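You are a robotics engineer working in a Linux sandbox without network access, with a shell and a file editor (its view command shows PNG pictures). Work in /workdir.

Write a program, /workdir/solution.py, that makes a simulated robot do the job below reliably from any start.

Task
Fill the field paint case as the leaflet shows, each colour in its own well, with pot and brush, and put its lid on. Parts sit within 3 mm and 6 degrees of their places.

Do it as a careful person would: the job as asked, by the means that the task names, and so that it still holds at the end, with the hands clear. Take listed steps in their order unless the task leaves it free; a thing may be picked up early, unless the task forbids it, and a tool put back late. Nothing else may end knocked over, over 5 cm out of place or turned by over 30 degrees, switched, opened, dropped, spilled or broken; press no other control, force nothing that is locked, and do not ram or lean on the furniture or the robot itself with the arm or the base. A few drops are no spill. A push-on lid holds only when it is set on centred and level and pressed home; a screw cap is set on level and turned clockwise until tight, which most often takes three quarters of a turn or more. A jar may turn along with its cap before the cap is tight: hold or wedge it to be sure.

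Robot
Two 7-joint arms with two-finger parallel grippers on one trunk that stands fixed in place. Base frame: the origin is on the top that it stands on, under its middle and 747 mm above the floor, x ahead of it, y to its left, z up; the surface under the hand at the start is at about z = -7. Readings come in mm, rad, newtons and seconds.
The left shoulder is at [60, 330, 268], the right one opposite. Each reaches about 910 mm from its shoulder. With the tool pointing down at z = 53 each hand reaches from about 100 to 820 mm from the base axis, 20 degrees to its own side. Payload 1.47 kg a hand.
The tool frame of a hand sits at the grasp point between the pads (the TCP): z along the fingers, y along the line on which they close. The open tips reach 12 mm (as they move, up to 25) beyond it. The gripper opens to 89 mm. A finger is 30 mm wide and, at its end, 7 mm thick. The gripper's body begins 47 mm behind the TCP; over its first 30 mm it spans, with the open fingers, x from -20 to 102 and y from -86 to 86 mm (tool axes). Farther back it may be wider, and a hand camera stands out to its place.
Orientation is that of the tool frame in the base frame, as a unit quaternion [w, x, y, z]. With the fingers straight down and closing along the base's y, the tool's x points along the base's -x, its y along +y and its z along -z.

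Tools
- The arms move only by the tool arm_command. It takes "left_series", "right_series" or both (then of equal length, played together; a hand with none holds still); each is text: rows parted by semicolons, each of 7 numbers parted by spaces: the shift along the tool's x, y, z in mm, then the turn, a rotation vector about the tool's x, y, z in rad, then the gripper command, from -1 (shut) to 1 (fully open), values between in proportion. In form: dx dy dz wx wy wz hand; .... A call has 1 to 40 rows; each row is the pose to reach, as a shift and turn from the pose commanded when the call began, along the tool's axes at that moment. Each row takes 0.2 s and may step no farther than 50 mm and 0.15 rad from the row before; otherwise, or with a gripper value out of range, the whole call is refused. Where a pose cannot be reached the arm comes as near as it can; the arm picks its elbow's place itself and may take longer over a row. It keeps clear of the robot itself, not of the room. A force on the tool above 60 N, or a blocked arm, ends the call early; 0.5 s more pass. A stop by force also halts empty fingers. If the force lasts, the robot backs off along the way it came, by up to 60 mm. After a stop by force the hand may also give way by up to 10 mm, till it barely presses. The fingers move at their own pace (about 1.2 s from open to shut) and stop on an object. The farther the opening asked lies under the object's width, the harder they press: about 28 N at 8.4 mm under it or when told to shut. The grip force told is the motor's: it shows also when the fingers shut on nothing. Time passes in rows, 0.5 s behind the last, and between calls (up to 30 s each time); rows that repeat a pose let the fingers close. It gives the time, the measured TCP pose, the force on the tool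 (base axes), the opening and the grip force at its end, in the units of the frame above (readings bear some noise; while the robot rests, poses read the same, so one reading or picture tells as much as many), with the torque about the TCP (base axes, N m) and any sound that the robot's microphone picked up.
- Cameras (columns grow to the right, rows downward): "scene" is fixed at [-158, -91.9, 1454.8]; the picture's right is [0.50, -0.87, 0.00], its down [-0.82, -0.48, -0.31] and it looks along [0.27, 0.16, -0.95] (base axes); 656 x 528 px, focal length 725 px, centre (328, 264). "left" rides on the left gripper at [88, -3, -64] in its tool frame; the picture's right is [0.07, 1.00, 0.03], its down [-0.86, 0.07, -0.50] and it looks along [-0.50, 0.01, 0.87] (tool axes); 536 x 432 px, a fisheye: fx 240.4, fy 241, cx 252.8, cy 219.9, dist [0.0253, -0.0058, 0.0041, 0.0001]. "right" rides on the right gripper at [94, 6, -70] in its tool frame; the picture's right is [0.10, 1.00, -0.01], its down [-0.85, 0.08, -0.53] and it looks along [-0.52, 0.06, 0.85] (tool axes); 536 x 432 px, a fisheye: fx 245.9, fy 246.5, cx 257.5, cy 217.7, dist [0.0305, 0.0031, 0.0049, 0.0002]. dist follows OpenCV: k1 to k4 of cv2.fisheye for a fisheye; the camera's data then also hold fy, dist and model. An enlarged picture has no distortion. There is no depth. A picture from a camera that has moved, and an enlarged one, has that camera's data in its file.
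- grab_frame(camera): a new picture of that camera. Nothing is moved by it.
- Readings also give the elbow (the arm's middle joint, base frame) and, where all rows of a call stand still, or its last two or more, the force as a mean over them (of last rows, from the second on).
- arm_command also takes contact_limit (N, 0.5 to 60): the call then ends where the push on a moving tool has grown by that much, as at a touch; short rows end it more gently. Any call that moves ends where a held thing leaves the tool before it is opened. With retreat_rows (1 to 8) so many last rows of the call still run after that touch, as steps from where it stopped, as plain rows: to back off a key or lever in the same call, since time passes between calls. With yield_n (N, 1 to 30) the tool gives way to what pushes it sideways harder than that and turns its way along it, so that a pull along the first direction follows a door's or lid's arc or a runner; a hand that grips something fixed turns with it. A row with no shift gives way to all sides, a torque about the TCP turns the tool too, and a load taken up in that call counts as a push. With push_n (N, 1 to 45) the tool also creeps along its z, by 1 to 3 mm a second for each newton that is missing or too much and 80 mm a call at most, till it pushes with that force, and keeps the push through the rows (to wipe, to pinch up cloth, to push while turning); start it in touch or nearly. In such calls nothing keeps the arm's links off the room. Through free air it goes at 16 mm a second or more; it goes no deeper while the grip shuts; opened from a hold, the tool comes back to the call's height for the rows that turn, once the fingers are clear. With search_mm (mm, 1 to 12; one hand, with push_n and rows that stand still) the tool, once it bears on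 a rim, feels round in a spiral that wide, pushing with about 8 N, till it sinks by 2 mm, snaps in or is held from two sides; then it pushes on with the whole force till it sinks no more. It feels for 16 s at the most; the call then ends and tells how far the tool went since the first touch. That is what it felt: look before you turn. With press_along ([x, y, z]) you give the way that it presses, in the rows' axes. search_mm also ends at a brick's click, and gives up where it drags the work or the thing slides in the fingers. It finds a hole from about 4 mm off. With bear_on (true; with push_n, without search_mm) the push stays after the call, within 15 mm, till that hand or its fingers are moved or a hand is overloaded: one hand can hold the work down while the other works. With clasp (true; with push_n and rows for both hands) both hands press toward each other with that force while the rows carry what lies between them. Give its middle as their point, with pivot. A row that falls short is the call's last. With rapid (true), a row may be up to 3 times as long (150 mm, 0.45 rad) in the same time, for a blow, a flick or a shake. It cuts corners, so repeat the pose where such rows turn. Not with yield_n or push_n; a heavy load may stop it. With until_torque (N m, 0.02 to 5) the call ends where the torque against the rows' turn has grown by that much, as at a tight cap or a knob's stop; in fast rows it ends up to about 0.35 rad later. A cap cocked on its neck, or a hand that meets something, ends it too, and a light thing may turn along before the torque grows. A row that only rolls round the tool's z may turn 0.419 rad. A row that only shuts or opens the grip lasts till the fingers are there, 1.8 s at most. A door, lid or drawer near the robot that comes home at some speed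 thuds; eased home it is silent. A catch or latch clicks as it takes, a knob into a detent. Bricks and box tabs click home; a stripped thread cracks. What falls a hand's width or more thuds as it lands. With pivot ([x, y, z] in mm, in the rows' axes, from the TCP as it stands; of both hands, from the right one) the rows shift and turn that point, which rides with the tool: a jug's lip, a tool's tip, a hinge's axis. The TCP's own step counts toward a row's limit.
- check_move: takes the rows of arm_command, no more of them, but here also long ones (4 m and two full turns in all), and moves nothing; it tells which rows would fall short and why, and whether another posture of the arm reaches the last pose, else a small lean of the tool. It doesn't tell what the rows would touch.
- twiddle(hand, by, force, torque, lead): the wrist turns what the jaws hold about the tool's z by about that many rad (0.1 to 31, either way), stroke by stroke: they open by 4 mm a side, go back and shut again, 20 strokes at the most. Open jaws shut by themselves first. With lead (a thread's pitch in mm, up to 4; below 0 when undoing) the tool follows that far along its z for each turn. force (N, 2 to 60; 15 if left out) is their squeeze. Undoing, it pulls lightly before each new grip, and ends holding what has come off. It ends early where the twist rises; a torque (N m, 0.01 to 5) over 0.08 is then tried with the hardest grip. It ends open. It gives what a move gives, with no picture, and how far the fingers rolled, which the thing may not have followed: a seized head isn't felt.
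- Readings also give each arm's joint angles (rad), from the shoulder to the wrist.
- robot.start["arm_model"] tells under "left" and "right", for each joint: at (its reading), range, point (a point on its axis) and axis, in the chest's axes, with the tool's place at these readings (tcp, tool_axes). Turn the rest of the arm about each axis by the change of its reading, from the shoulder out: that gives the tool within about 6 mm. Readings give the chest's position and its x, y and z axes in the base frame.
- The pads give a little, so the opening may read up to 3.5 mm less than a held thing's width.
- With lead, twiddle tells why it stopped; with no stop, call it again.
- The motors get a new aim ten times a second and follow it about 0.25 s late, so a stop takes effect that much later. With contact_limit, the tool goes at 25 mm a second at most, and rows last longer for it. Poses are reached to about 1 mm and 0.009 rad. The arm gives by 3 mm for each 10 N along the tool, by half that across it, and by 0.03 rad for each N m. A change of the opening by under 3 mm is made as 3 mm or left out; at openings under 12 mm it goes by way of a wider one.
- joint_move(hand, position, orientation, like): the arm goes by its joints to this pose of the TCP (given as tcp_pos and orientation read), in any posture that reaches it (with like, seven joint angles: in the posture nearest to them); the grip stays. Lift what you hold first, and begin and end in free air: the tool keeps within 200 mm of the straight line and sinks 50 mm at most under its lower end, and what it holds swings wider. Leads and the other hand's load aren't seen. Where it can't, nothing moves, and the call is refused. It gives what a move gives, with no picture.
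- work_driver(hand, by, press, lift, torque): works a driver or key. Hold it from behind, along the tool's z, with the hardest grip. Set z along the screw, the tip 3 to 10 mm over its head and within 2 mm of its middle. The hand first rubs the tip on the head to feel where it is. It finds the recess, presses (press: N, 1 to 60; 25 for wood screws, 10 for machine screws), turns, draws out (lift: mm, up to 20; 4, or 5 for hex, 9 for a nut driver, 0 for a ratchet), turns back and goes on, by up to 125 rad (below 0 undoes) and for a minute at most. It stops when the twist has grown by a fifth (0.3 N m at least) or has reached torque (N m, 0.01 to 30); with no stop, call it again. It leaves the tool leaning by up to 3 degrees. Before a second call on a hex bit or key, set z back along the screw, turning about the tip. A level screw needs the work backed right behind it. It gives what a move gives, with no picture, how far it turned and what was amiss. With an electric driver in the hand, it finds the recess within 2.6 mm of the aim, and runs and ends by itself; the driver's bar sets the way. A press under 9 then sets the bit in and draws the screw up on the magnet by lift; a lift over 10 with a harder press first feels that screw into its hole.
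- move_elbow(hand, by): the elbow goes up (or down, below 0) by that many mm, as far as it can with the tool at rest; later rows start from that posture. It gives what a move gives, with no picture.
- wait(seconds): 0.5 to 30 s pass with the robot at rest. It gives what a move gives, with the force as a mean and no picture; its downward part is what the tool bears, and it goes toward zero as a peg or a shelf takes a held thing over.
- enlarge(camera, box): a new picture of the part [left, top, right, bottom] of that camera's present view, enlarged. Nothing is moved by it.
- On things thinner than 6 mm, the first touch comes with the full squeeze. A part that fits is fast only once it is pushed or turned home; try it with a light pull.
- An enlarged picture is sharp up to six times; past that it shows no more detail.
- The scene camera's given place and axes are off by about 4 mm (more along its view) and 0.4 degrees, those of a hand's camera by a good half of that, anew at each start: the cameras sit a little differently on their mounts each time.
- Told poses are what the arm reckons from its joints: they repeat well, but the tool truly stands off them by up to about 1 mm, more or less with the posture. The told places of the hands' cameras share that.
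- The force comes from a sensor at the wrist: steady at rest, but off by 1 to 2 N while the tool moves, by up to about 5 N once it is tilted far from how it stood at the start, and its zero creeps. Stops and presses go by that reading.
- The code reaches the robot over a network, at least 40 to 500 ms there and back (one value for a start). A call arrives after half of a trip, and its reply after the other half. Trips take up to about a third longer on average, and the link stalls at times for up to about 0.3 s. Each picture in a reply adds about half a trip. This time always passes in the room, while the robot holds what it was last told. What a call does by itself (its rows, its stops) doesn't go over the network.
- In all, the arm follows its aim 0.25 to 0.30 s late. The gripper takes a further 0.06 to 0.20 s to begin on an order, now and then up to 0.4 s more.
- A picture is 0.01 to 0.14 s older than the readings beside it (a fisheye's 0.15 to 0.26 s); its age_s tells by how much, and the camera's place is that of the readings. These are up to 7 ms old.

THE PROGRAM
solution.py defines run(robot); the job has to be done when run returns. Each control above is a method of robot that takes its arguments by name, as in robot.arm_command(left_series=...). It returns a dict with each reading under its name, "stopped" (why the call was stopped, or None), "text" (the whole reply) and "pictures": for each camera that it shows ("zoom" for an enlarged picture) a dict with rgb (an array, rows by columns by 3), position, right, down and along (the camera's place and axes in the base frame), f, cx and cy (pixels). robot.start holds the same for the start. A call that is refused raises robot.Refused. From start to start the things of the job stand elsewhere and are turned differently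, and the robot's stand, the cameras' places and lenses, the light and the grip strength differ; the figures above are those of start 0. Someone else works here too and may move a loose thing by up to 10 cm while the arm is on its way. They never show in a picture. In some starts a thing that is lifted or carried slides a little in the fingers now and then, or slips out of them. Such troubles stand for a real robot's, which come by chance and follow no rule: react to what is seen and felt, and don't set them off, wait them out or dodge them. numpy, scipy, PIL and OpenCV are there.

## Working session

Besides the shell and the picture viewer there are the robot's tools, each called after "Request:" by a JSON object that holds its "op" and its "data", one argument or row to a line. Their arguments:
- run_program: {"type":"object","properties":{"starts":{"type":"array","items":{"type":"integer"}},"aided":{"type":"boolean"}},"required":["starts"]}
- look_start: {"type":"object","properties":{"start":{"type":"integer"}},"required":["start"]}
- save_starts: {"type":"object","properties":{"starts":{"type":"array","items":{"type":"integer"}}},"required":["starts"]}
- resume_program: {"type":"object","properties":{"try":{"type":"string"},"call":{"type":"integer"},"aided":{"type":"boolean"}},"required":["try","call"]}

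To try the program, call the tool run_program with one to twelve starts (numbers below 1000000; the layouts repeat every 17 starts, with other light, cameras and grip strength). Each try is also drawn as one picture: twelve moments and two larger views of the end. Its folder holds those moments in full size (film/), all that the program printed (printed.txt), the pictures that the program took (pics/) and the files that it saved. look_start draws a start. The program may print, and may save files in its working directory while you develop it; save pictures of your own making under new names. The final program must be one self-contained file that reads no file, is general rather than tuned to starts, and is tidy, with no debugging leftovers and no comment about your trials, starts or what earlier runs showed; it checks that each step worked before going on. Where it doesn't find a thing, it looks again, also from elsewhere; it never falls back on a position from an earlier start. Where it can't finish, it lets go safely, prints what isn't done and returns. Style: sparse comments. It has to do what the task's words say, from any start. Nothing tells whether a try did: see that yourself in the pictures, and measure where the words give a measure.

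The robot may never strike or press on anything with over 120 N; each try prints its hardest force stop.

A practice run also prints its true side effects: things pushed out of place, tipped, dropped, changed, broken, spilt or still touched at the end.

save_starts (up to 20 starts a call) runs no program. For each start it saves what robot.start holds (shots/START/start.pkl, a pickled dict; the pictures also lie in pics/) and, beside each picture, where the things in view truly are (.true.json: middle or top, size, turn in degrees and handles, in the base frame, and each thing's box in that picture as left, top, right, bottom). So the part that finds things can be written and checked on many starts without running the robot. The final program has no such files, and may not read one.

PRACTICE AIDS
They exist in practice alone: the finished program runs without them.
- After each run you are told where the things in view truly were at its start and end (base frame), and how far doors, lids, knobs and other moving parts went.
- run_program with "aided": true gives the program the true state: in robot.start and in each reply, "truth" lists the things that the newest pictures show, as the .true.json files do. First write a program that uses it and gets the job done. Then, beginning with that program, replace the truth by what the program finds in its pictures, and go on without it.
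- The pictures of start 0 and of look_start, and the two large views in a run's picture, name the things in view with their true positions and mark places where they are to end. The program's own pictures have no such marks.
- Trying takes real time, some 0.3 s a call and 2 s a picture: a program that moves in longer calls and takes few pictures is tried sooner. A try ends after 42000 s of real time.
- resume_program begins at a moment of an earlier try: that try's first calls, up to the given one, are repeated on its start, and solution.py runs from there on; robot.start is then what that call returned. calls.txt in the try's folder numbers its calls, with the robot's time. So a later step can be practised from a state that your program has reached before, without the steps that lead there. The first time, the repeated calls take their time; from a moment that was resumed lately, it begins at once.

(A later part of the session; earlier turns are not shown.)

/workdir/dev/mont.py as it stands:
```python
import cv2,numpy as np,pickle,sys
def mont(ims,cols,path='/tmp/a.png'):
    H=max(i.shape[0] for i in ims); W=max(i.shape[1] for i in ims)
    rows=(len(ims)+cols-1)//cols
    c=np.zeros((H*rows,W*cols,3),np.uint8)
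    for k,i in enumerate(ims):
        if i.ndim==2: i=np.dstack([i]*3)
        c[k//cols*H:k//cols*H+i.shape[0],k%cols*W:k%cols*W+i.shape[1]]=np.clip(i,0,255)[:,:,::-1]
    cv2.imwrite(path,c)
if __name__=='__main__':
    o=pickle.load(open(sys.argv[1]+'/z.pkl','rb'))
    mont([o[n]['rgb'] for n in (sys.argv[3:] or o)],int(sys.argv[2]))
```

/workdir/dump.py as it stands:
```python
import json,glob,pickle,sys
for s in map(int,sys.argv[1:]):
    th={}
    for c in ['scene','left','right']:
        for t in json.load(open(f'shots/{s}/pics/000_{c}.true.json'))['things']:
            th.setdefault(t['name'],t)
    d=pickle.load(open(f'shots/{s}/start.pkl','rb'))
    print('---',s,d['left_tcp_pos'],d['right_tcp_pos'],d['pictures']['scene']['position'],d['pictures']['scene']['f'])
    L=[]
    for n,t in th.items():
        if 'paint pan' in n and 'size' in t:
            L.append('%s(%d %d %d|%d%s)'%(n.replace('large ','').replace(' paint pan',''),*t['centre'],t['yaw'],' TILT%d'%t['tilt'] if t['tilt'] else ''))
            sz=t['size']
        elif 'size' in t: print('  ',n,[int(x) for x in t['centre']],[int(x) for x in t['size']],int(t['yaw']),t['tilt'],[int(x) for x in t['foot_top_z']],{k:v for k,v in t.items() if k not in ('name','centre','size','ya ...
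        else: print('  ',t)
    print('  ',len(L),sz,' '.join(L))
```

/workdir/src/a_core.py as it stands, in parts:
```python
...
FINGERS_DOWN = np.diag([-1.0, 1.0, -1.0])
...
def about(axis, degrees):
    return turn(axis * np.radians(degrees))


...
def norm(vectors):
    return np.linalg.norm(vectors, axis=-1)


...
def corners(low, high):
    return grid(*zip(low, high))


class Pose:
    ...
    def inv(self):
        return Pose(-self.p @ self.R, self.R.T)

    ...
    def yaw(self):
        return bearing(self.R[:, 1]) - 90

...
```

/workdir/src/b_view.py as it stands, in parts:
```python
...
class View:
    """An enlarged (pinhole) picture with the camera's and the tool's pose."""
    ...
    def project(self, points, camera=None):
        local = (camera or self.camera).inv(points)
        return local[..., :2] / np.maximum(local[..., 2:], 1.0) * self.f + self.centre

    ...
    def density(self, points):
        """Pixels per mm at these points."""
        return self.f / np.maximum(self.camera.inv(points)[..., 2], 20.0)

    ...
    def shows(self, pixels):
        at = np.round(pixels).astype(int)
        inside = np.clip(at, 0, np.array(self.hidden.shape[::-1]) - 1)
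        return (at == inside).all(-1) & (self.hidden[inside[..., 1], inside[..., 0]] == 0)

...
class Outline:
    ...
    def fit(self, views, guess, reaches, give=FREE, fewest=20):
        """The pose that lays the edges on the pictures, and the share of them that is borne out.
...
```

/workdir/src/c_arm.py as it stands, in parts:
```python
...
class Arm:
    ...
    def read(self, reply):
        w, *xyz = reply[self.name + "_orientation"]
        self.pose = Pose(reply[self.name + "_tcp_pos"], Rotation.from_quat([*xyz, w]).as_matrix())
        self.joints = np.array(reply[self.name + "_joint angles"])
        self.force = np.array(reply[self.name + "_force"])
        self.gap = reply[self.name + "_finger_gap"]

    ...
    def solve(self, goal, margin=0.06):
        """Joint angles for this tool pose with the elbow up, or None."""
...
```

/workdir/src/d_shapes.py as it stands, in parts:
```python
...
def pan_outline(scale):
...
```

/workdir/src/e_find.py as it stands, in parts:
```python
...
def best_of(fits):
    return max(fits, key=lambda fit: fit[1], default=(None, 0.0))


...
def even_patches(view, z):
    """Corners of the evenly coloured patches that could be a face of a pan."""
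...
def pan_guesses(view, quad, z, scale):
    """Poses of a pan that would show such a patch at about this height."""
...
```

View /workdir/runs/010_start1/film.png

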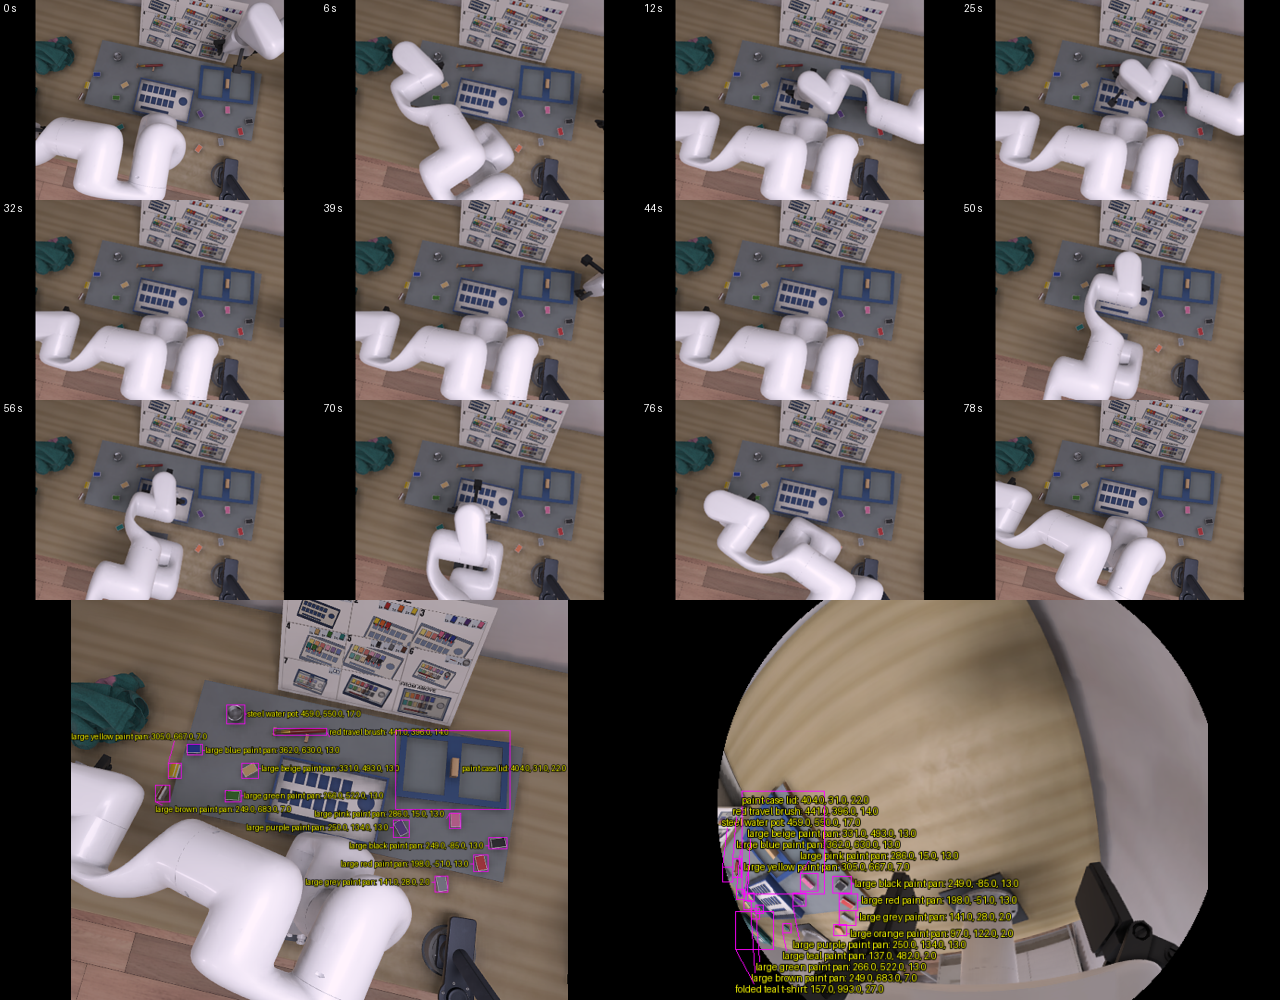

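```bash
cd /workdir; cat > /tmp/l.py <<'E'
import pickle,sys,numpy as np
np.set_printoptions(precision=2,suppress=True,linewidth=170)
st,log=pickle.load(open(sys.argv[1]+'/log.pkl','rb'))
for i in range(int(sys.argv[2]),int(sys.argv[3])+1):
    n,k,r=log[i-1]
    print(i,n,{a:(np.round(b,2) if isinstance(b,list) else (b[:60] if isinstance(b,str) else b)) for a,b in k.items()})
    if isinstance(r,dict) and 'right_tcp_pos' in r:
        for h in ('right','left'):
            if k.get('hand')==h or h+'_series' in k: print('    ',r[h+'_tcp_pos'],r[h+'_joint angles'],r[h+'_elbow'],r[h+'_force'],r[h+'_finger_gap'],r['stopped'])
E
python3 /tmp/l.py runs/010_start1 19 35; cp /tmp/l.py dev/l.py; python3 -c "
import pickle
d=pickle.load(open('shots/1/start.pkl','rb'));print(d['arm_model']); print(d['text'][:3000])"
```

```text
19 enlarge {'camera': 'right', 'box': array([139,  43, 435, 313])}
20 joint_move {'hand': 'right', 'position': array([479.01, 126.98, 202.58]), 'orientation': array([ 0.17,  0.04,  0.98, -0.01]), 'like': array([ 0.92,  0.39,  0.  ,  1.67, -0.37,  0.92, -1.94])}
     [479.3, 127.3, 202.7] [0.963, 0.393, -0.054, 1.672, -0.349, 0.915, -1.944] [154.0, -200.0, 519.1] [0.4, -0.6, 0.3] 88.7 None
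21 enlarge {'camera': 'right', 'box': array([173,  96, 383, 301])}
22 joint_move {'hand': 'right', 'position': array([ 123.87, -212.4 ,  274.05]), 'orientation': array([-0.06,  0.84,  0.53,  0.09]), 'like': array([ 1.03, -1.57,  0.  ,  2.83,  0.02,  1.68, -0.1 ])}
     [221.6, -123.2, 355.8] [0.876, -0.923, 0.079, 2.443, -0.042, 1.408, -0.78] [-71.9, -483.1, 487.0] [0.3, 0.0, 0.1] 88.7 stopped (right hand): the arm was blocked (forearm on something outside); the commanded pose is now the measured one
23 joint_move {'hand': 'right', 'position': array([ 147.44, -161.84,  280.04]), 'orientation': array([0.  , 0.84, 0.54, 0.  ]), 'like': array([ 1.09, -1.06,  0.  ,  2.65, -0.  ,  1.55, -0.04])}
     [207.5, -129.6, 339.8] [0.855, -0.955, 0.099, 2.489, 0.002, 1.433, -0.681] [-81.0, -483.9, 480.0] [0.2, -0.4, 0.0] 88.7 stopped (right hand): the arm was blocked (forearm on something outside); the commanded pose is now the measured one
24 joint_move {'hand': 'right', 'position': array([ 163.23, -127.99,  277.51]), 'orientation': array([ 0.04,  0.84,  0.54, -0.06]), 'like': array([ 1.1 , -0.76,  0.  ,  2.51, -0.  ,  1.53, -0.03])}
     [163.1, -128.0, 278.0] [1.07, -0.77, 0.023, 2.512, 0.01, 1.534, -0.051] [-20.9, -475.1, 515.0] [0.3, -0.4, 0.6] 88.7 None
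25 enlarge {'camera': 'right', 'box': array([170,  58, 386, 283])}
26 enlarge {'camera': 'right', 'box': array([247,  50, 328, 118])}
27 enlarge {'camera': 'right', 'box': array([295,  59, 371, 123])}
28 joint_move {'hand': 'right', 'position': array([344.08, -57.53, 274.05]), 'orientation': array([-0.04,  0.92,  0.38,  0.1 ]), 'like': array([ 0.76, -0.44,  0.  ,  2.4 ,  0.01,  0.98, -0.03])}
     [344.5, -57.9, 274.0] [0.749, -0.44, 0.01, 2.389, 0.016, 0.99, -0.04] [3.1, -382.0, 555.8] [0.0, 0.1, 0.5] 88.7 None
29 enlarge {'camera': 'right', 'box': array([170,  58, 386, 283])}
30 enlarge {'camera': 'right', 'box': array([187, 157, 280, 251])}
31 enlarge {'camera': 'right', 'box': array([142, 214, 220, 300])}
32 joint_move {'hand': 'right', 'position': array([ 452.73, -303.94,  274.05]), 'orientation': array([-0.  ,  0.99,  0.04,  0.1 ]), 'like': array([ 0.06, -0.44,  0.  ,  2.4 ,  0.01,  0.98, -0.03])}
     [452.8, -303.4, 273.9] [0.07, -0.445, -0.003, 2.398, 0.003, 0.979, -0.023] [-19.1, -336.1, 555.1] [0.2, -0.3, 0.0] 88.7 None
33 enlarge {'camera': 'right', 'box': array([170,  58, 386, 283])}
34 joint_move {'hand': 'right', 'position': array([ 332.73, -454.75,  230.  ]), 'orientation': array([ 0.  ,  0.98, -0.21,  0.  ]), 'like': array([-0.43, -0.6 ,  0.  ,  2.57, -0.  ,  1.17, -0.  ])}
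     [332.3, -454.1, 230.1] [-0.428, -0.6, 0.002, 2.573, -0.003, 1.169, 0.003] [-51.1, -278.9, 538.8] [0.3, -0.1, 0.5] 88.7 None
35 joint_move {'hand': 'left', 'position': array([283.32, 325.1 , 127.32]), 'orientation': array([ 0.  ,  0.76, -0.65,  0.  ]), 'like': array([ 0.02, -0.82,  0.  ,  3.  ,  0.  ,  0.96, -1.39])}
     [283.5, 324.9, 127.1] [0.031, -0.813, -0.01, 2.995, -0.009, 0.962, -1.388] [-116.9, 336.2, 507.9] [-0.1, -0.1, -0.2] 88.7 None
{'left': {'at': [-1.51006, -0.25813, -0.03595, 2.17346, -0.0103, 1.22592, 1.60047], 'range': [[-3.05433, 3.05433], [-2.02458, 2.05949], [-3.05433, 3.05433], [-0.05236, 3.15905], [-3.05433, 3.05433], [-1.65806, 3.10669], [-3.05433, 3.05433]], 'point': [[60.0, 330.0, 0.0], [60.0, 330.0, 0.0], [55.5, 255.4, 283.3], [56.7, 306.1, 296.7], [66.1, 654.5, 253.9], [66.1, 654.5, 253.9], [68.3, 730.5, 156.9]], 'axis': [[0.0, 0.0, -1.0], [-0.9982, 0.0607, 0.0], [0.0155, 0.2548, -0.9669], [-0.9996, 0.026, -0.0092], [-0.0276, -0.9408, 0.338], [-0.9996, 0.0295, 0.0004], [0.0004, -0.0002, 1.0]], 'slides': [False, False, False, False, False, False, False], 'tcp': [68.3, 730.5, 7.1], 'tool_axes': [[-1.0, -0.0002, 0.0004], [-0.0002, 1.0, 0.0002], [-0.0004, 0.0002, -1.0]]}, 'right': {'at': [0.72553, 0.31992, 0.08709, 1.5516, -0.0281, 1.27077, -2.3246], 'range': [[-3.05433, 3.05433], [-2.02458, 2.05949], [-3.05433, 3.05433], [-0.05236, 3.15905], [-3.05433, 3.05433], [-1.65806, 3.10669], [-3.05433, 3.05433]], 'point': [[60.0, -330.0, 0.0], [60.0, -330.0, 0.0], [129.0, -268.8, 278.2], [163.1, -232.5, 261.7], [404.4, 21.2, 234.7], [404.4, 21.2, 234.7], [456.5, 76.6, 137.7]], 'axis': [[0.0, 0.0, 1.0], [-0.6635, 0.7482, 0.0], [0.2353, 0.2087, 0.9492], [-0.7227, 0.6906, 0.0273], [0.6542, 0.6964, -0.2951], [-0.7287, 0.6848, 0.0004], [0.0, 0.0006, -1.0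]], 'slides': [False, False, False, False, False, False, False], 'tcp': [456.5, 76.7, -12.1], 'tool_axes': [[-1.0, 0.0006, 0.0], [0.0006, 1.0, 0.0006], [0.0, 0.0006, -1.0]]}}
t: 0.0
left_tcp_pos: [68.5, 730.5, 275.1]
left_orientation: [0.0, 0.0, 1.0, 0.0]
left_force: [0.0, 0.0, 0.0]
left_wrist_torque: [0.0, 0.0, 0.0]
left_finger_gap: 88.7
left_grip_force: 0.0
left_joint angles: [-1.51, -0.258, -0.037, 2.173, -0.01, 1.225, 1.6]
left_elbow: [57.0, 305.9, 565.0]
right_tcp_pos: [456.6, 76.6, 255.9]
right_orientation: [0.0, 0.001, 1.0, 0.0]
right_force: [0.0, 0.0, 0.0]
right_wrist_torque: [0.0, 0.0, 0.0]
right_finger_gap: 88.7
right_grip_force: 0.1
right_joint angles: [0.726, 0.319, 0.087, 1.552, -0.028, 1.271, -2.325]
right_elbow: [162.8, -233.2, 529.9]
chest position: [-0.1, 0.0, 268.0]
chest axes: [[1.0, -0.0005, 0.0], [0.0005, 1.0, 0.0], [0.0, 0.0, 1.0]]
```

```bash
cd /workdir; python3 -c "
import pickle,sys
sys.path.insert(0,'dev')
from mont import mont
import cv2
ims=[]
for s in range(17):
    d=pickle.load(open(f'shots/{s}/start.pkl','rb'))
    print(s,d['left_tcp_pos'],d['right_tcp_pos'],d['left_elbow'],d['right_elbow'])
    for c in ('left','right'):
        im=cv2.resize(d['pictures'][c]['rgb'],None,fx=.5,fy=.5,interpolation=cv2.INTER_AREA).copy(); cv2.putText(im,f'{s}{c[0]}',(2,14),0,.5,(255,255,0)); ims.append(im)
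mont(ims,6)
"
```

```text
0 [422.7, 373.5, 243.2] [460.0, -45.0, 248.8] [19.9, 247.0, 551.0] [118.0, -291.0, 556.9]
1 [68.5, 730.5, 275.1] [456.6, 76.6, 255.9] [57.0, 305.9, 565.0] [162.8, -233.2, 529.9]
2 [417.0, 200.9, 292.6] [409.9, -215.2, 278.7] [62.1, 438.0, 545.9] [46.1, -438.0, 545.2]
3 [352.3, 535.6, 326.2] [389.1, 46.0, 323.1] [17.0, 270.9, 557.0] [109.1, -276.0, 557.0]
4 [388.0, 252.7, 290.5] [377.4, -104.4, 324.2] [1.0, 433.0, 540.9] [44.0, -372.1, 561.9]
5 [376.5, 269.4, 299.6] [384.1, -77.5, 342.0] [-29.9, 401.0, 543.1] [49.8, -344.0, 564.9]
6 [389.4, 407.1, 318.8] [490.8, -32.6, 353.9] [-6.9, 249.9, 546.9] [152.0, -286.0, 548.0]
7 [425.2, 183.1, 255.3] [410.5, -214.0, 305.3] [73.1, 419.0, 551.9] [45.9, -436.1, 546.0]
8 [389.2, 250.2, 322.0] [381.2, -88.0, 307.3] [-1.1, 421.1, 544.9] [47.1, -353.2, 564.9]
9 [376.4, 108.0, 308.2] [416.8, -201.0, 257.0] [40.0, 371.0, 561.8] [55.0, -421.9, 551.1]
10 [395.8, 508.2, 352.1] [457.5, 70.9, 261.4] [45.0, 269.1, 558.9] [160.0, -235.0, 531.9]
11 [383.1, 424.7, 341.1] [462.2, -15.8, 267.0] [19.0, 210.0, 536.9] [134.0, -285.1, 553.0]
12 [390.6, 31.1, 283.5] [480.6, -434.9, 240.2] [73.0, 314.0, 565.2] [89.1, -286.0, 560.9]
13 [330.8, 209.4, 353.5] [384.0, -76.1, 327.4] [2.0, 470.0, 524.0] [49.9, -343.3, 565.1]
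14 [68.6, 730.4, 332.7] [463.0, 6.4, 322.8] [57.2, 304.1, 565.1] [140.0, -273.1, 548.9]
15 [378.5, 266.9, 339.9] [379.5, -95.9, 293.0] [25.9, 493.9, 513.9] [46.0, -361.8, 563.8]
16 [366.4, 467.8, 307.1] [462.6, 12.6, 334.1] [18.1, 220.0, 541.8] [143.0, -267.8, 547.0]
```

View /tmp/a.png

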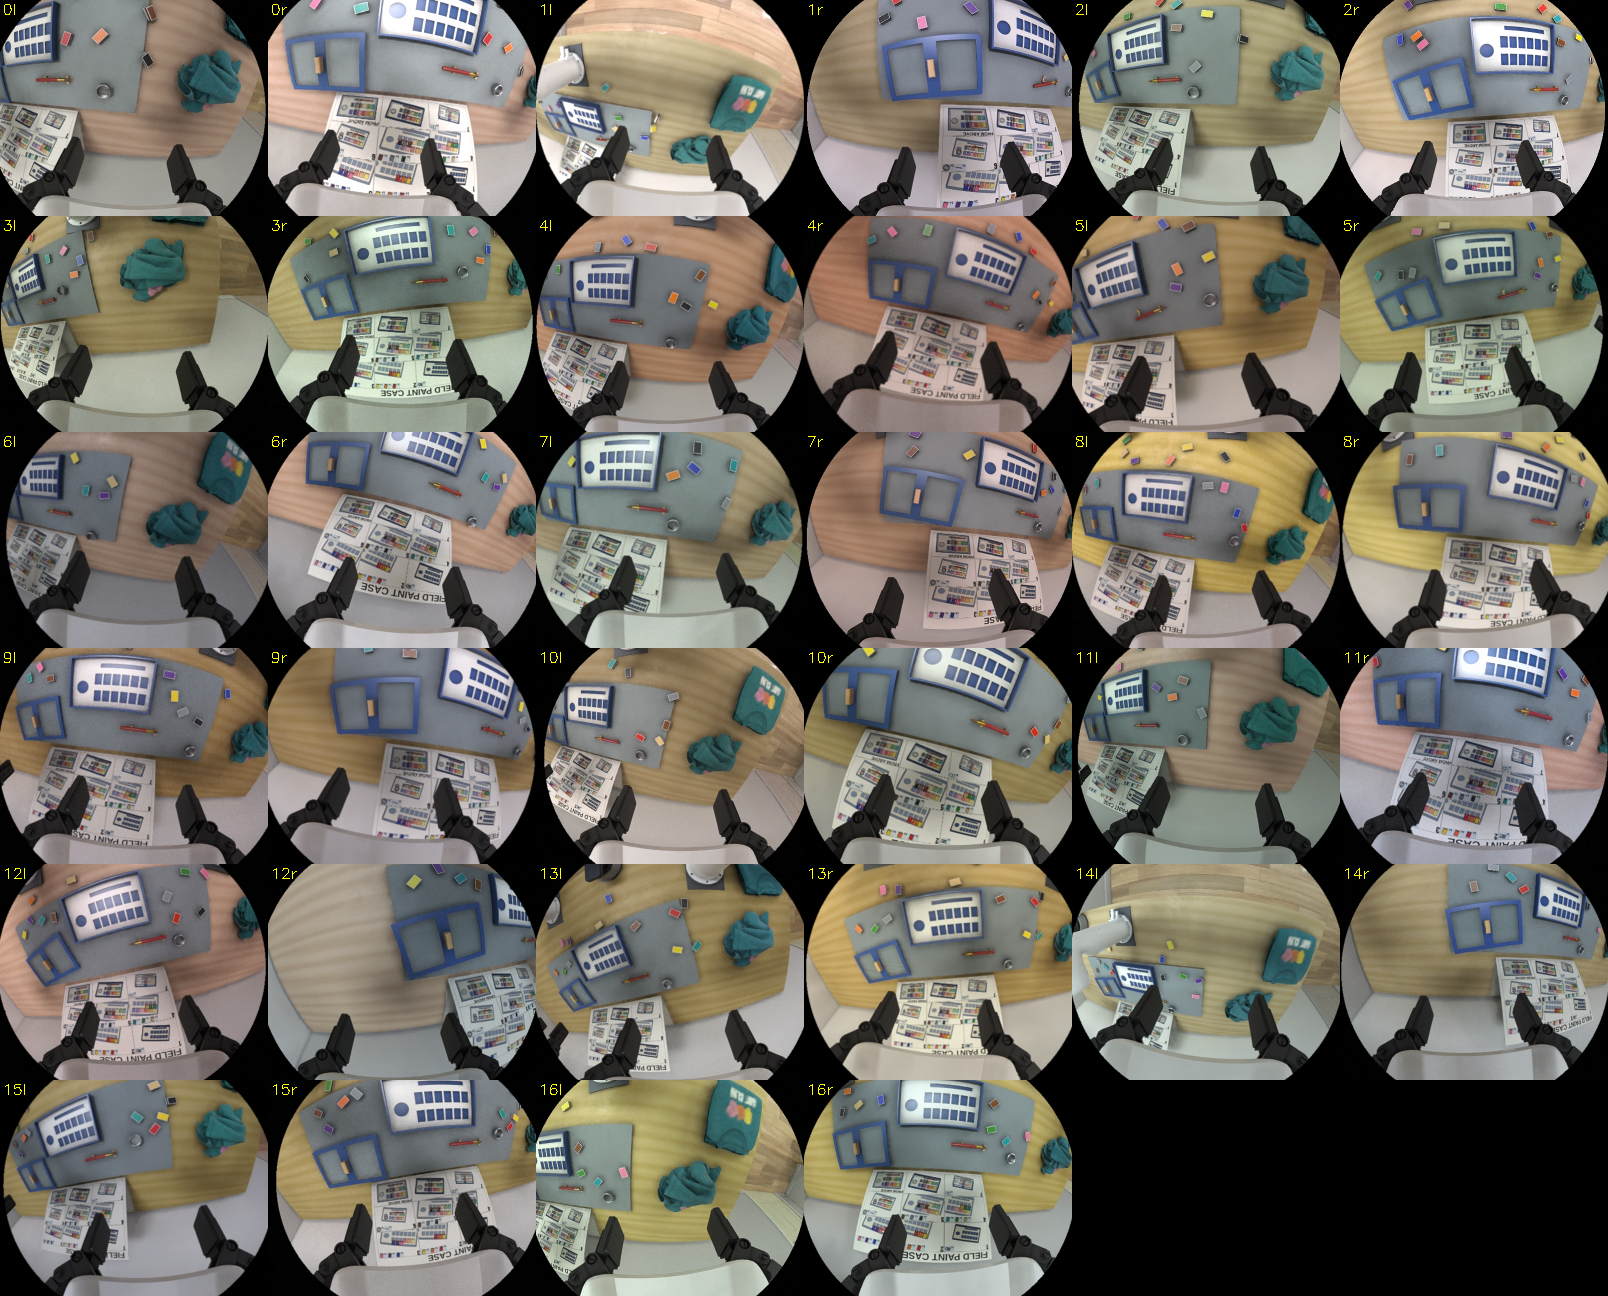

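```bash
cd /workdir; cat > dev/tr.py <<'E'
import json,pickle,glob,numpy as np
def truth(s):
    th={}
    for c in ['scene','left','right']:
        for t in json.load(open(f'/workdir/shots/{s}/pics/000_{c}.true.json'))['things']:
            if 'size' in t: th.setdefault(t['name'],t)
    return th
E
cat > dev/lib.py <<'E'
import glob,sys,pickle
sys.path.insert(0,'/workdir/dev')
from mont import mont
from tr import truth
exec(''.join(open(f).read() for f in sorted(glob.glob('/workdir/src/*.py'))))
np.set_printoptions(precision=2,suppress=True,linewidth=170)
class Fake:
    Refused=KeyError
    def __init__(s,n): s.start=pickle.load(open(f'/workdir/shots/{n}/start.pkl','rb'))
def load_view(k):
    v=View(k,Pose(*k['cam']),Pose(*k['tool'])); v.hidden=np.unpackbits(k['hidden'])[:v.hidden.size].reshape(v.hidden.shape).copy(); v.tag=k['tag']; v.raw=k['rgb']; v.arm=k['arm']; return v
E
cat > /tmp/t.py <<'E'
exec(open('/workdir/dev/lib.py').read())
print(truth(0).keys()); print(truth(0)['large brown paint pan'])
P=[]
for s in range(37):
    th=truth(s)
    g=lambda w:next((t for n,t in th.items() if w(n)),None)
    c=g(lambda n:'case' in n and 'lid' not in n and 'leaflet' not in n); b=g(lambda n:'board' in n or 'mat' in n); l=g(lambda n:'leaflet' in n); lid=g(lambda n:'lid' in n)
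    if not c: print(s,'nocase'); continue
    B=Pose(b['centre'],about(Z,b['yaw']))
    if s<17: print(s,np.array(c['centre'])[:2].round(),round(c['yaw']),'board',round(b['yaw']),'case',B.inv(c['centre'])[:2].round(),'leaf',B.inv(l['centre'])[:2].round(),round(l['yaw']-b['yaw'],1),'lid',B.inv(lid['centre'])[:2].round(),round(lid['yaw']-b['yaw']), [B.inv(t['centre'])[:2].round() for n,t in th.items() if 'shirt' in n])
    P+=[B.inv(t['centre']) for n,t in th.items() if 'pan' in n]
P=np.array(P);print(P.min(0),P.max(0))
a=Arm(Fake(1),'left')
for z in (30,45,70,100,140):
    r=[r for r in range(100,800,2) if a.solve(Pose([60+r,330,z],about(Z,180)@FINGERS_DOWN),0.01) is not None]; print(z,min(r),max(r),a.solve(Pose([60+min(r),330,z],about(Z,180)@FINGERS_DOWN),0.01))
E
python3 /tmp/t.py; python3 dump.py 14 31
```

```text
dict_keys(['large yellow paint pan', 'large orange paint pan', 'large red paint pan', 'large pink paint pan', 'large purple paint pan', 'large blue paint pan', 'large teal paint pan', 'large green paint pan', 'large beige paint pan', 'large brown paint pan', 'large grey paint pan', 'large black paint pan', 'steel water pot', 'red travel brush', 'paint case lid', 'paint case leaflet'])
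{'name': 'large brown paint pan', 'centre': [242.0, 408.0, 8.0], 'size': [22.0, 33.0, 12.0], 'yaw': -47.0, 'tilt': 36, 'foot_top_z': [-8.0, 24.0], 'box': [209, 204, 221, 221]}
0 nocase
1 nocase
2 nocase
3 nocase
4 nocase
5 nocase
6 nocase
--- 14 [68.6, 730.4, 332.7] [463.0, 6.4, 322.8] [  28.1 1063.7  809.5] 595.7
   steel water pot [483, 527, 17] [38, 38, 20] 129 0 [7, 27] 
   red travel brush [440, 449, 18] [123, 11, 11] 89 1 [11, 25] 
   paint case lid [425, 61, 22] [245, 155, 29] 99 0 [7, 37] 
   paint case leaflet [642, 307, 130] [420, 193, 265] -91 0 [-3, 262] 
   12 [21.0, 32.0, 12.0] yellow(130 566 3|106) orange(106 87 3|-110) red(292 179 13|-144) pink(365 661 13|175) purple(273 676 13|-148) blue(194 523 3|76) teal(258 133 13|-42) green(258 612 13|161) beige(156 206 3|-1) brown(299 18 13|103) grey(231 77 13|177) black(277 517 13|92)
--- 31 [68.5, 730.2, 354.7] [460.3, 49.5, 262.2] [  64.   132.  1134.6] 642.9
   steel water pot [483, 527, 17] [38, 38, 20] 129 0 [7, 27] 
   red travel brush [440, 449, 18] [123, 11, 11] 89 1 [11, 25] 
   paint case lid [425, 61, 22] [245, 155, 29] 99 0 [7, 37] 
   paint case leaflet [642, 307, 130] [420, 193, 265] -91 0 [-3, 262] 
   12 [21.0, 32.0, 12.0] yellow(130 566 3|106) orange(106 87 3|-110) red(292 179 13|-144) pink(365 661 13|175) purple(273 676 13|-148) blue(194 523 3|76) teal(258 133 13|-42) green(258 612 13|161) beige(156 206 3|-1) brown(299 18 13|103) grey(231 77 13|177) black(277 517 13|92)Traceback (most recent call last):
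  File "/tmp/t.py", line 9, in <module>
    B=Pose(b['centre'],about(Z,b['yaw']))
           ~^^^^^^^^^^
TypeError: 'NoneType' object is not subscriptable
```

```bash
cd /workdir; cat > /tmp/t.py <<'E'
exec(open('/workdir/dev/lib.py').read())
P=[]
for s in range(37):
    th=truth(s)
    g=lambda w:next((t for n,t in th.items() if w(n)),None)
    l=g(lambda n:'leaflet' in n); lid=g(lambda n:'lid' in n)
    if not l: continue
    B=Pose(l['centre'],about(Z,l['yaw']))
    if s<17: print(s,l['centre'],l['yaw'],'lid',B.inv(lid['centre'])[:2].round(),round(lid['yaw']-l['yaw']), [(n,B.inv(t['centre'])[:2].round(),t['yaw']) for n,t in th.items() if not any(k in n for k in ('pan','pot','brush','lid','leaflet'))])
    P+=[B.inv(t['centre']) for n,t in th.items() if 'pan' in n]
P=np.array(P);print(P.min(0),P.max(0))
a=Arm(Fake(1),'left')
for z in (30,45,70,100,140):
    r=[r for r in range(100,800,2) if a.solve(Pose([60+r,330,z],about(Z,180)@FINGERS_DOWN),0.01) is not None]; print(z,min(r),max(r),a.solve(Pose([60+min(r),330,z],about(Z,180)@FINGERS_DOWN),0.01))
for s in (0,1,11):
    o=pickle.load(open(f'runs/010_start{s}/views.pkl','rb'))
    print(s,o['case'][0],[(n,t['centre'],t.get('yaw')) for n,t in o['truth'].items() if 'pan' not in n])
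ims=[]
for s in (0,1,11):
    o=pickle.load(open(f'runs/010_start{s}/views.pkl','rb'))
    ims+=[k['rgb'] for k in o['views'] if 'brush' in k['tag'] or 'pot' in k['tag']]
mont(ims,3)
E
python3 /tmp/t.py
```

```text
0 [621.0, 6.0, 125.0] -91.0 lid [ 247. -184.] 181 []
1 [622.0, 248.0, 129.0] -94.0 lid [ 232. -202.] 186 []
6 [636.0, -73.0, 128.0] -99.0 lid [ 255. -207.] 0 []
9 [610.0, -33.0, 124.0] -92.0 lid [ 252. -209.] 186 []
10 [633.0, 26.0, 131.0] -102.0 lid [ 255. -196.] 180 []
11 [617.0, -9.0, 131.0] -93.0 lid [ 248. -197.] 180 []
14 [642.0, 307.0, 130.0] -91.0 lid [ 250. -213.] 190 []
16 [630.0, -63.0, 128.0] -100.0 lid [ 261. -191.] 184 []
[-492.2  -590.91 -127.  ] [ 360.01 -240.48 -115.  ]
30 214 722 [ 0.   -0.43  0.    3.14  0.    0.43 -0.  ]
45 212 722 [-0.   -0.54  0.    3.14  0.    0.54 -0.  ]
70 204 722 [-0.   -0.74  0.    3.15  0.    0.73  0.  ]
100 188 718 [-0.   -0.98  0.    3.15  0.    0.98  0.  ]
140 144 712 [-0.   -1.42  0.    3.15  0.    1.41  0.  ]
0 [281.27  45.76  12.5 ] [('steel water pot', [447.0, 307.0, 14.0], -21.0), ('red travel brush', [420.0, 151.0, 15.0], 89.0), ('paint case lid', [433.0, -238.0, 19.0], 90.0), ('paint case leaflet', [621.0, 6.0, 125.0], -91.0), ('teal t-shirt', [388.0, 609.0, 23.0], None), ('field paint case', [281.0, 46.0, 17.0], -91.0), ('folded teal t-shirt', [116.0, 725.0, 24.0], -90.0)]
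1 [286.18 305.82  15.44] [('steel water pot', [459.0, 550.0, 17.0], 59.0), ('red travel brush', [441.0, 396.0, 14.0], 102.0), ('paint case lid', [404.0, 31.0, 22.0], 92.0), ('paint case leaflet', [622.0, 248.0, 129.0], -94.0), ('field paint case', [286.0, 306.0, 20.0], -94.0), ('folded teal t-shirt', [157.0, 993.0, 27.0], -93.0), ('paint work board', [351.0, 267.0, 7.0], -94.0)]
11 [279.72  40.95  17.55] [('steel water pot', [475.0, 297.0, 19.0], 50.0), ('red travel brush', [419.0, 139.0, 20.0], -93.0), ('paint case lid', [407.0, -246.0, 24.0], 87.0), ('paint case leaflet', [617.0, -9.0, 131.0], -93.0), ('teal t-shirt', [401.0, 601.0, 29.0], None), ('field paint case', [280.0, 40.0, 23.0], -93.0), ('folded teal t-shirt', [133.0, 724.0, 30.0], -91.0)]
```

View /tmp/a.png

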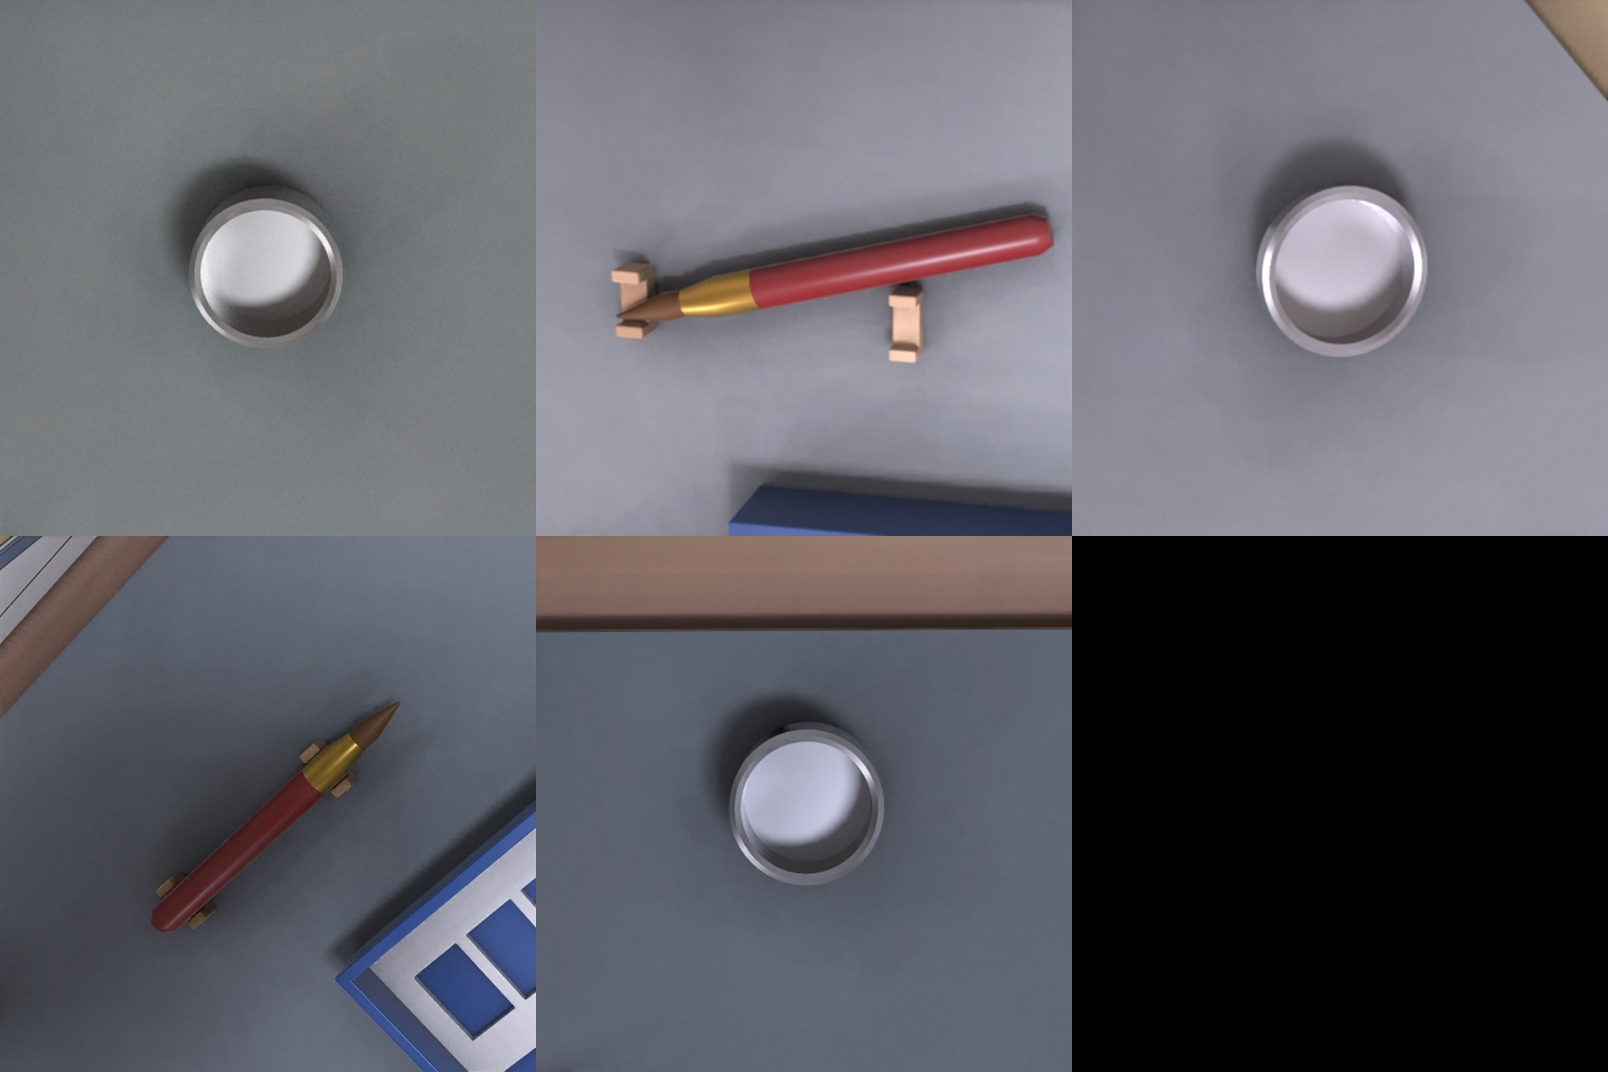

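```bash
cd /workdir
cat > /tmp/t.py <<'E'
exec(open('/workdir/dev/lib.py').read())
ims=[]
for s in (0,1,11):
    o=pickle.load(open(f'runs/010_start{s}/views.pkl','rb'))
    for k in o['views']:
        if 'pot' in k['tag']:
            v=load_view(k); c=np.array(o['truth'][k['tag']]['centre']); print(v.camera.p-c, v.density(c))
            ims.append(cv2.resize(k['rgb'][168:368,168:368],None,fx=2.5,fy=2.5,interpolation=cv2.INTER_CUBIC))
mont(ims,3)
E
python3 /tmp/t.py
```

```text
[ 79.69 -18.58 343.6 ] 3.8197783351765047
[-15.66  48.46 342.55] 4.105893043208881
[ 51.67  -8.98 343.33] 3.94120620243537
```

View /tmp/a.png

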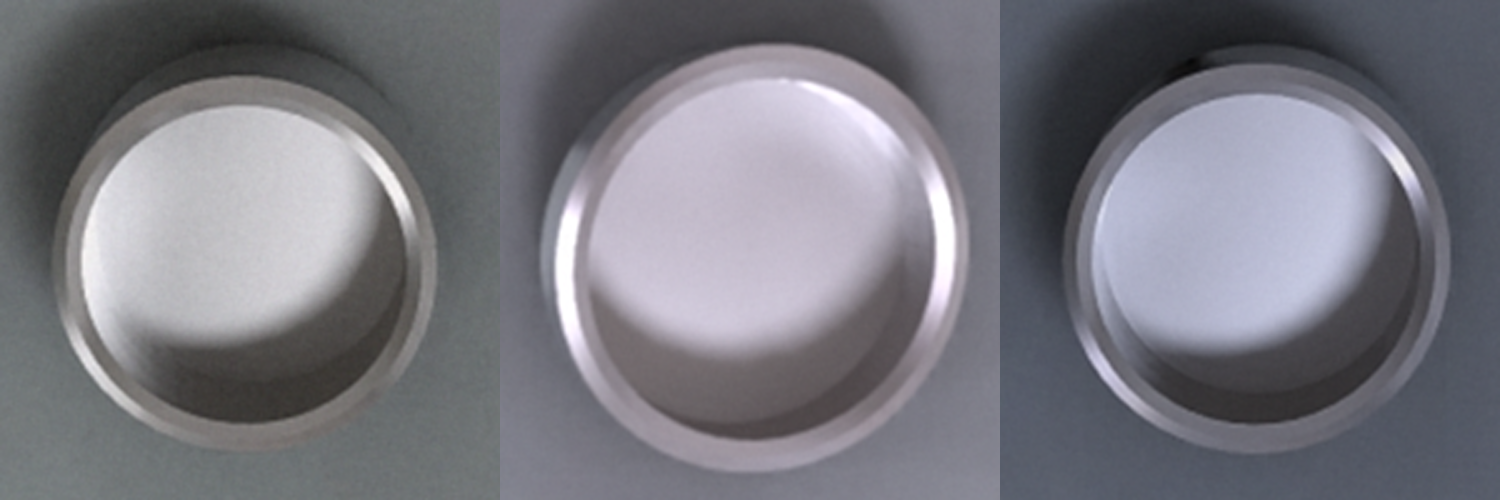

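```bash
cd /workdir; cat > /tmp/t.py <<'E'
exec(open('/workdir/dev/lib.py').read())
import time
ims=[]
for s in (0,1,11):
    o=pickle.load(open(f'runs/010_start{s}/views.pkl','rb')); sc=o['scale']; case=Pose(*o['case']); z=case.p[2]-2
    T={n.split()[1]:t for n,t in o['truth'].items() if 'pan' in n}; PO=pan_outline(sc)
    for k in o['views']:
        if k['tag']!='survey': continue
        v=load_view(k); t0=time.time(); im=k['rgb'].copy(); res={}; fp=[]
        quads=list(even_patches(v,z))
        for q in quads:
            p,qu=best_of(PO.fit([v],g,(2.5,1.2,.7),(30,30,3,20,20,40)) for g in pan_guesses(v,q,z,sc))
            if p is None: continue
            cv2.polylines(im,[q.astype(np.int32)],True,(0,255,0) if qu>.55 else (255,0,0),1)
            n=min(T,key=lambda n:norm(v.project(T[n]['centre'])-v.project(p.p)))
            if norm(v.project(T[n]['centre'])-v.project(p.p))<10: res[n]=max(res.get(n,0),round(float(qu),2))
            else: fp.append(round(float(qu),2))
        print(s,len(quads),'%.1fs'%(time.time()-t0),{n:res.get(n) for n in T if v.shows(v.project(T[n]['centre']+corners([-15,-15,0],[15,15,1]))).all()},sorted(fp)[-3:])
        if res: ims.append(im)
mont(ims[:9],3)
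E
python3 /tmp/t.py
```

```text
0 21 0.2s {'pink': 0.91, 'purple': 1.0, 'teal': 0.93, 'green': 1.0, 'beige': 1.0, 'grey': 1.0} [0.0, 0.0, 0.0]
0 77 0.4s {'teal': 1.0, 'grey': 0.71} [0.47, 0.59, 0.92]
0 16 0.1s {} [0.36, 0.42, 0.44]
0 11 0.1s {'pink': 1.0, 'purple': 0.75, 'beige': 0.83} [0.0, 0.47]
0 11 0.1s {'purple': 0.87} [0.29, 0.33, 0.46]
0 28 0.2s {'yellow': 1.0, 'blue': 0.87} [0.43, 0.44, 0.5]
0 71 0.4s {'red': 1.0} [0.57, 0.59, 0.63]
0 25 0.2s {'black': 0.86} [0.82, 0.86, 0.86]
0 20 0.2s {'yellow': 0.82, 'orange': 0.98, 'red': 1.0, 'blue': 0.91, 'brown': 0.87, 'black': 0.78} [0.35]
0 19 0.1s {'brown': 1.0} [0.0, 0.0, 0.34]
1 25 0.1s {'red': 1.0, 'black': 1.0} [0.26, 0.28, 0.57]
1 24 0.2s {'red': 0.86, 'pink': 1.0, 'grey': 0.83, 'black': 0.82} [0.49]
1 4 0.0s {} [0.34]
1 26 0.2s {'orange': 1.0, 'purple': 1.0, 'grey': 1.0} [0.39, 0.39, 0.46]
1 30 0.2s {'red': 0.82, 'pink': 1.0, 'purple': 0.78, 'grey': 0.82} [0.0, 0.38, 0.56]
1 127 0.3s {} [0.6, 0.65, 0.83]
1 34 0.3s {'teal': 0.78, 'beige': 0.96} [0.53, 0.61, 0.64]
1 38 0.2s {'yellow': 0.82, 'blue': 1.0, 'green': 0.78, 'beige': 0.75, 'brown': 0.77} [0.57, 0.57, 0.64]
1 28 0.2s {'teal': 1.0, 'green': 1.0} [0.71, 0.71, 0.72]
1 10 0.1s {'yellow': 0.46, 'brown': 0.69} [0.0, 0.35]
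11 25 0.2s {'yellow': 1.0, 'blue': 0.82, 'green': 1.0, 'beige': 1.0} [0.0, 0.0, 0.25]
11 73 0.4s {'yellow': 0.82, 'pink': 0.81} [0.41, 0.49, 0.57]
11 39 0.1s {} [0.29, 0.47, 0.53]
11 14 0.1s {'red': 0.78, 'blue': 1.0, 'green': 1.0} [0.0, 0.21, 0.3]
11 10 0.1s {'red': 0.81, 'blue': 0.8} [0.38]
11 37 0.3s {'pink': 1.0, 'purple': 1.0, 'teal': 1.0, 'brown': 0.92, 'black': 1.0} [0.42, 0.42, 0.48]
11 73 0.4s {'pink': 0.81} [0.41, 0.41, 0.47]
11 27 0.2s {'orange': 0.75, 'grey': 0.87} [0.4, 0.44, 0.53]
11 18 0.1s {'orange': 1.0, 'purple': 1.0, 'brown': 1.0, 'grey': None} [0.0, 0.0, 0.5]
11 9 0.1s {} [0.3, 0.32, 0.36]
```

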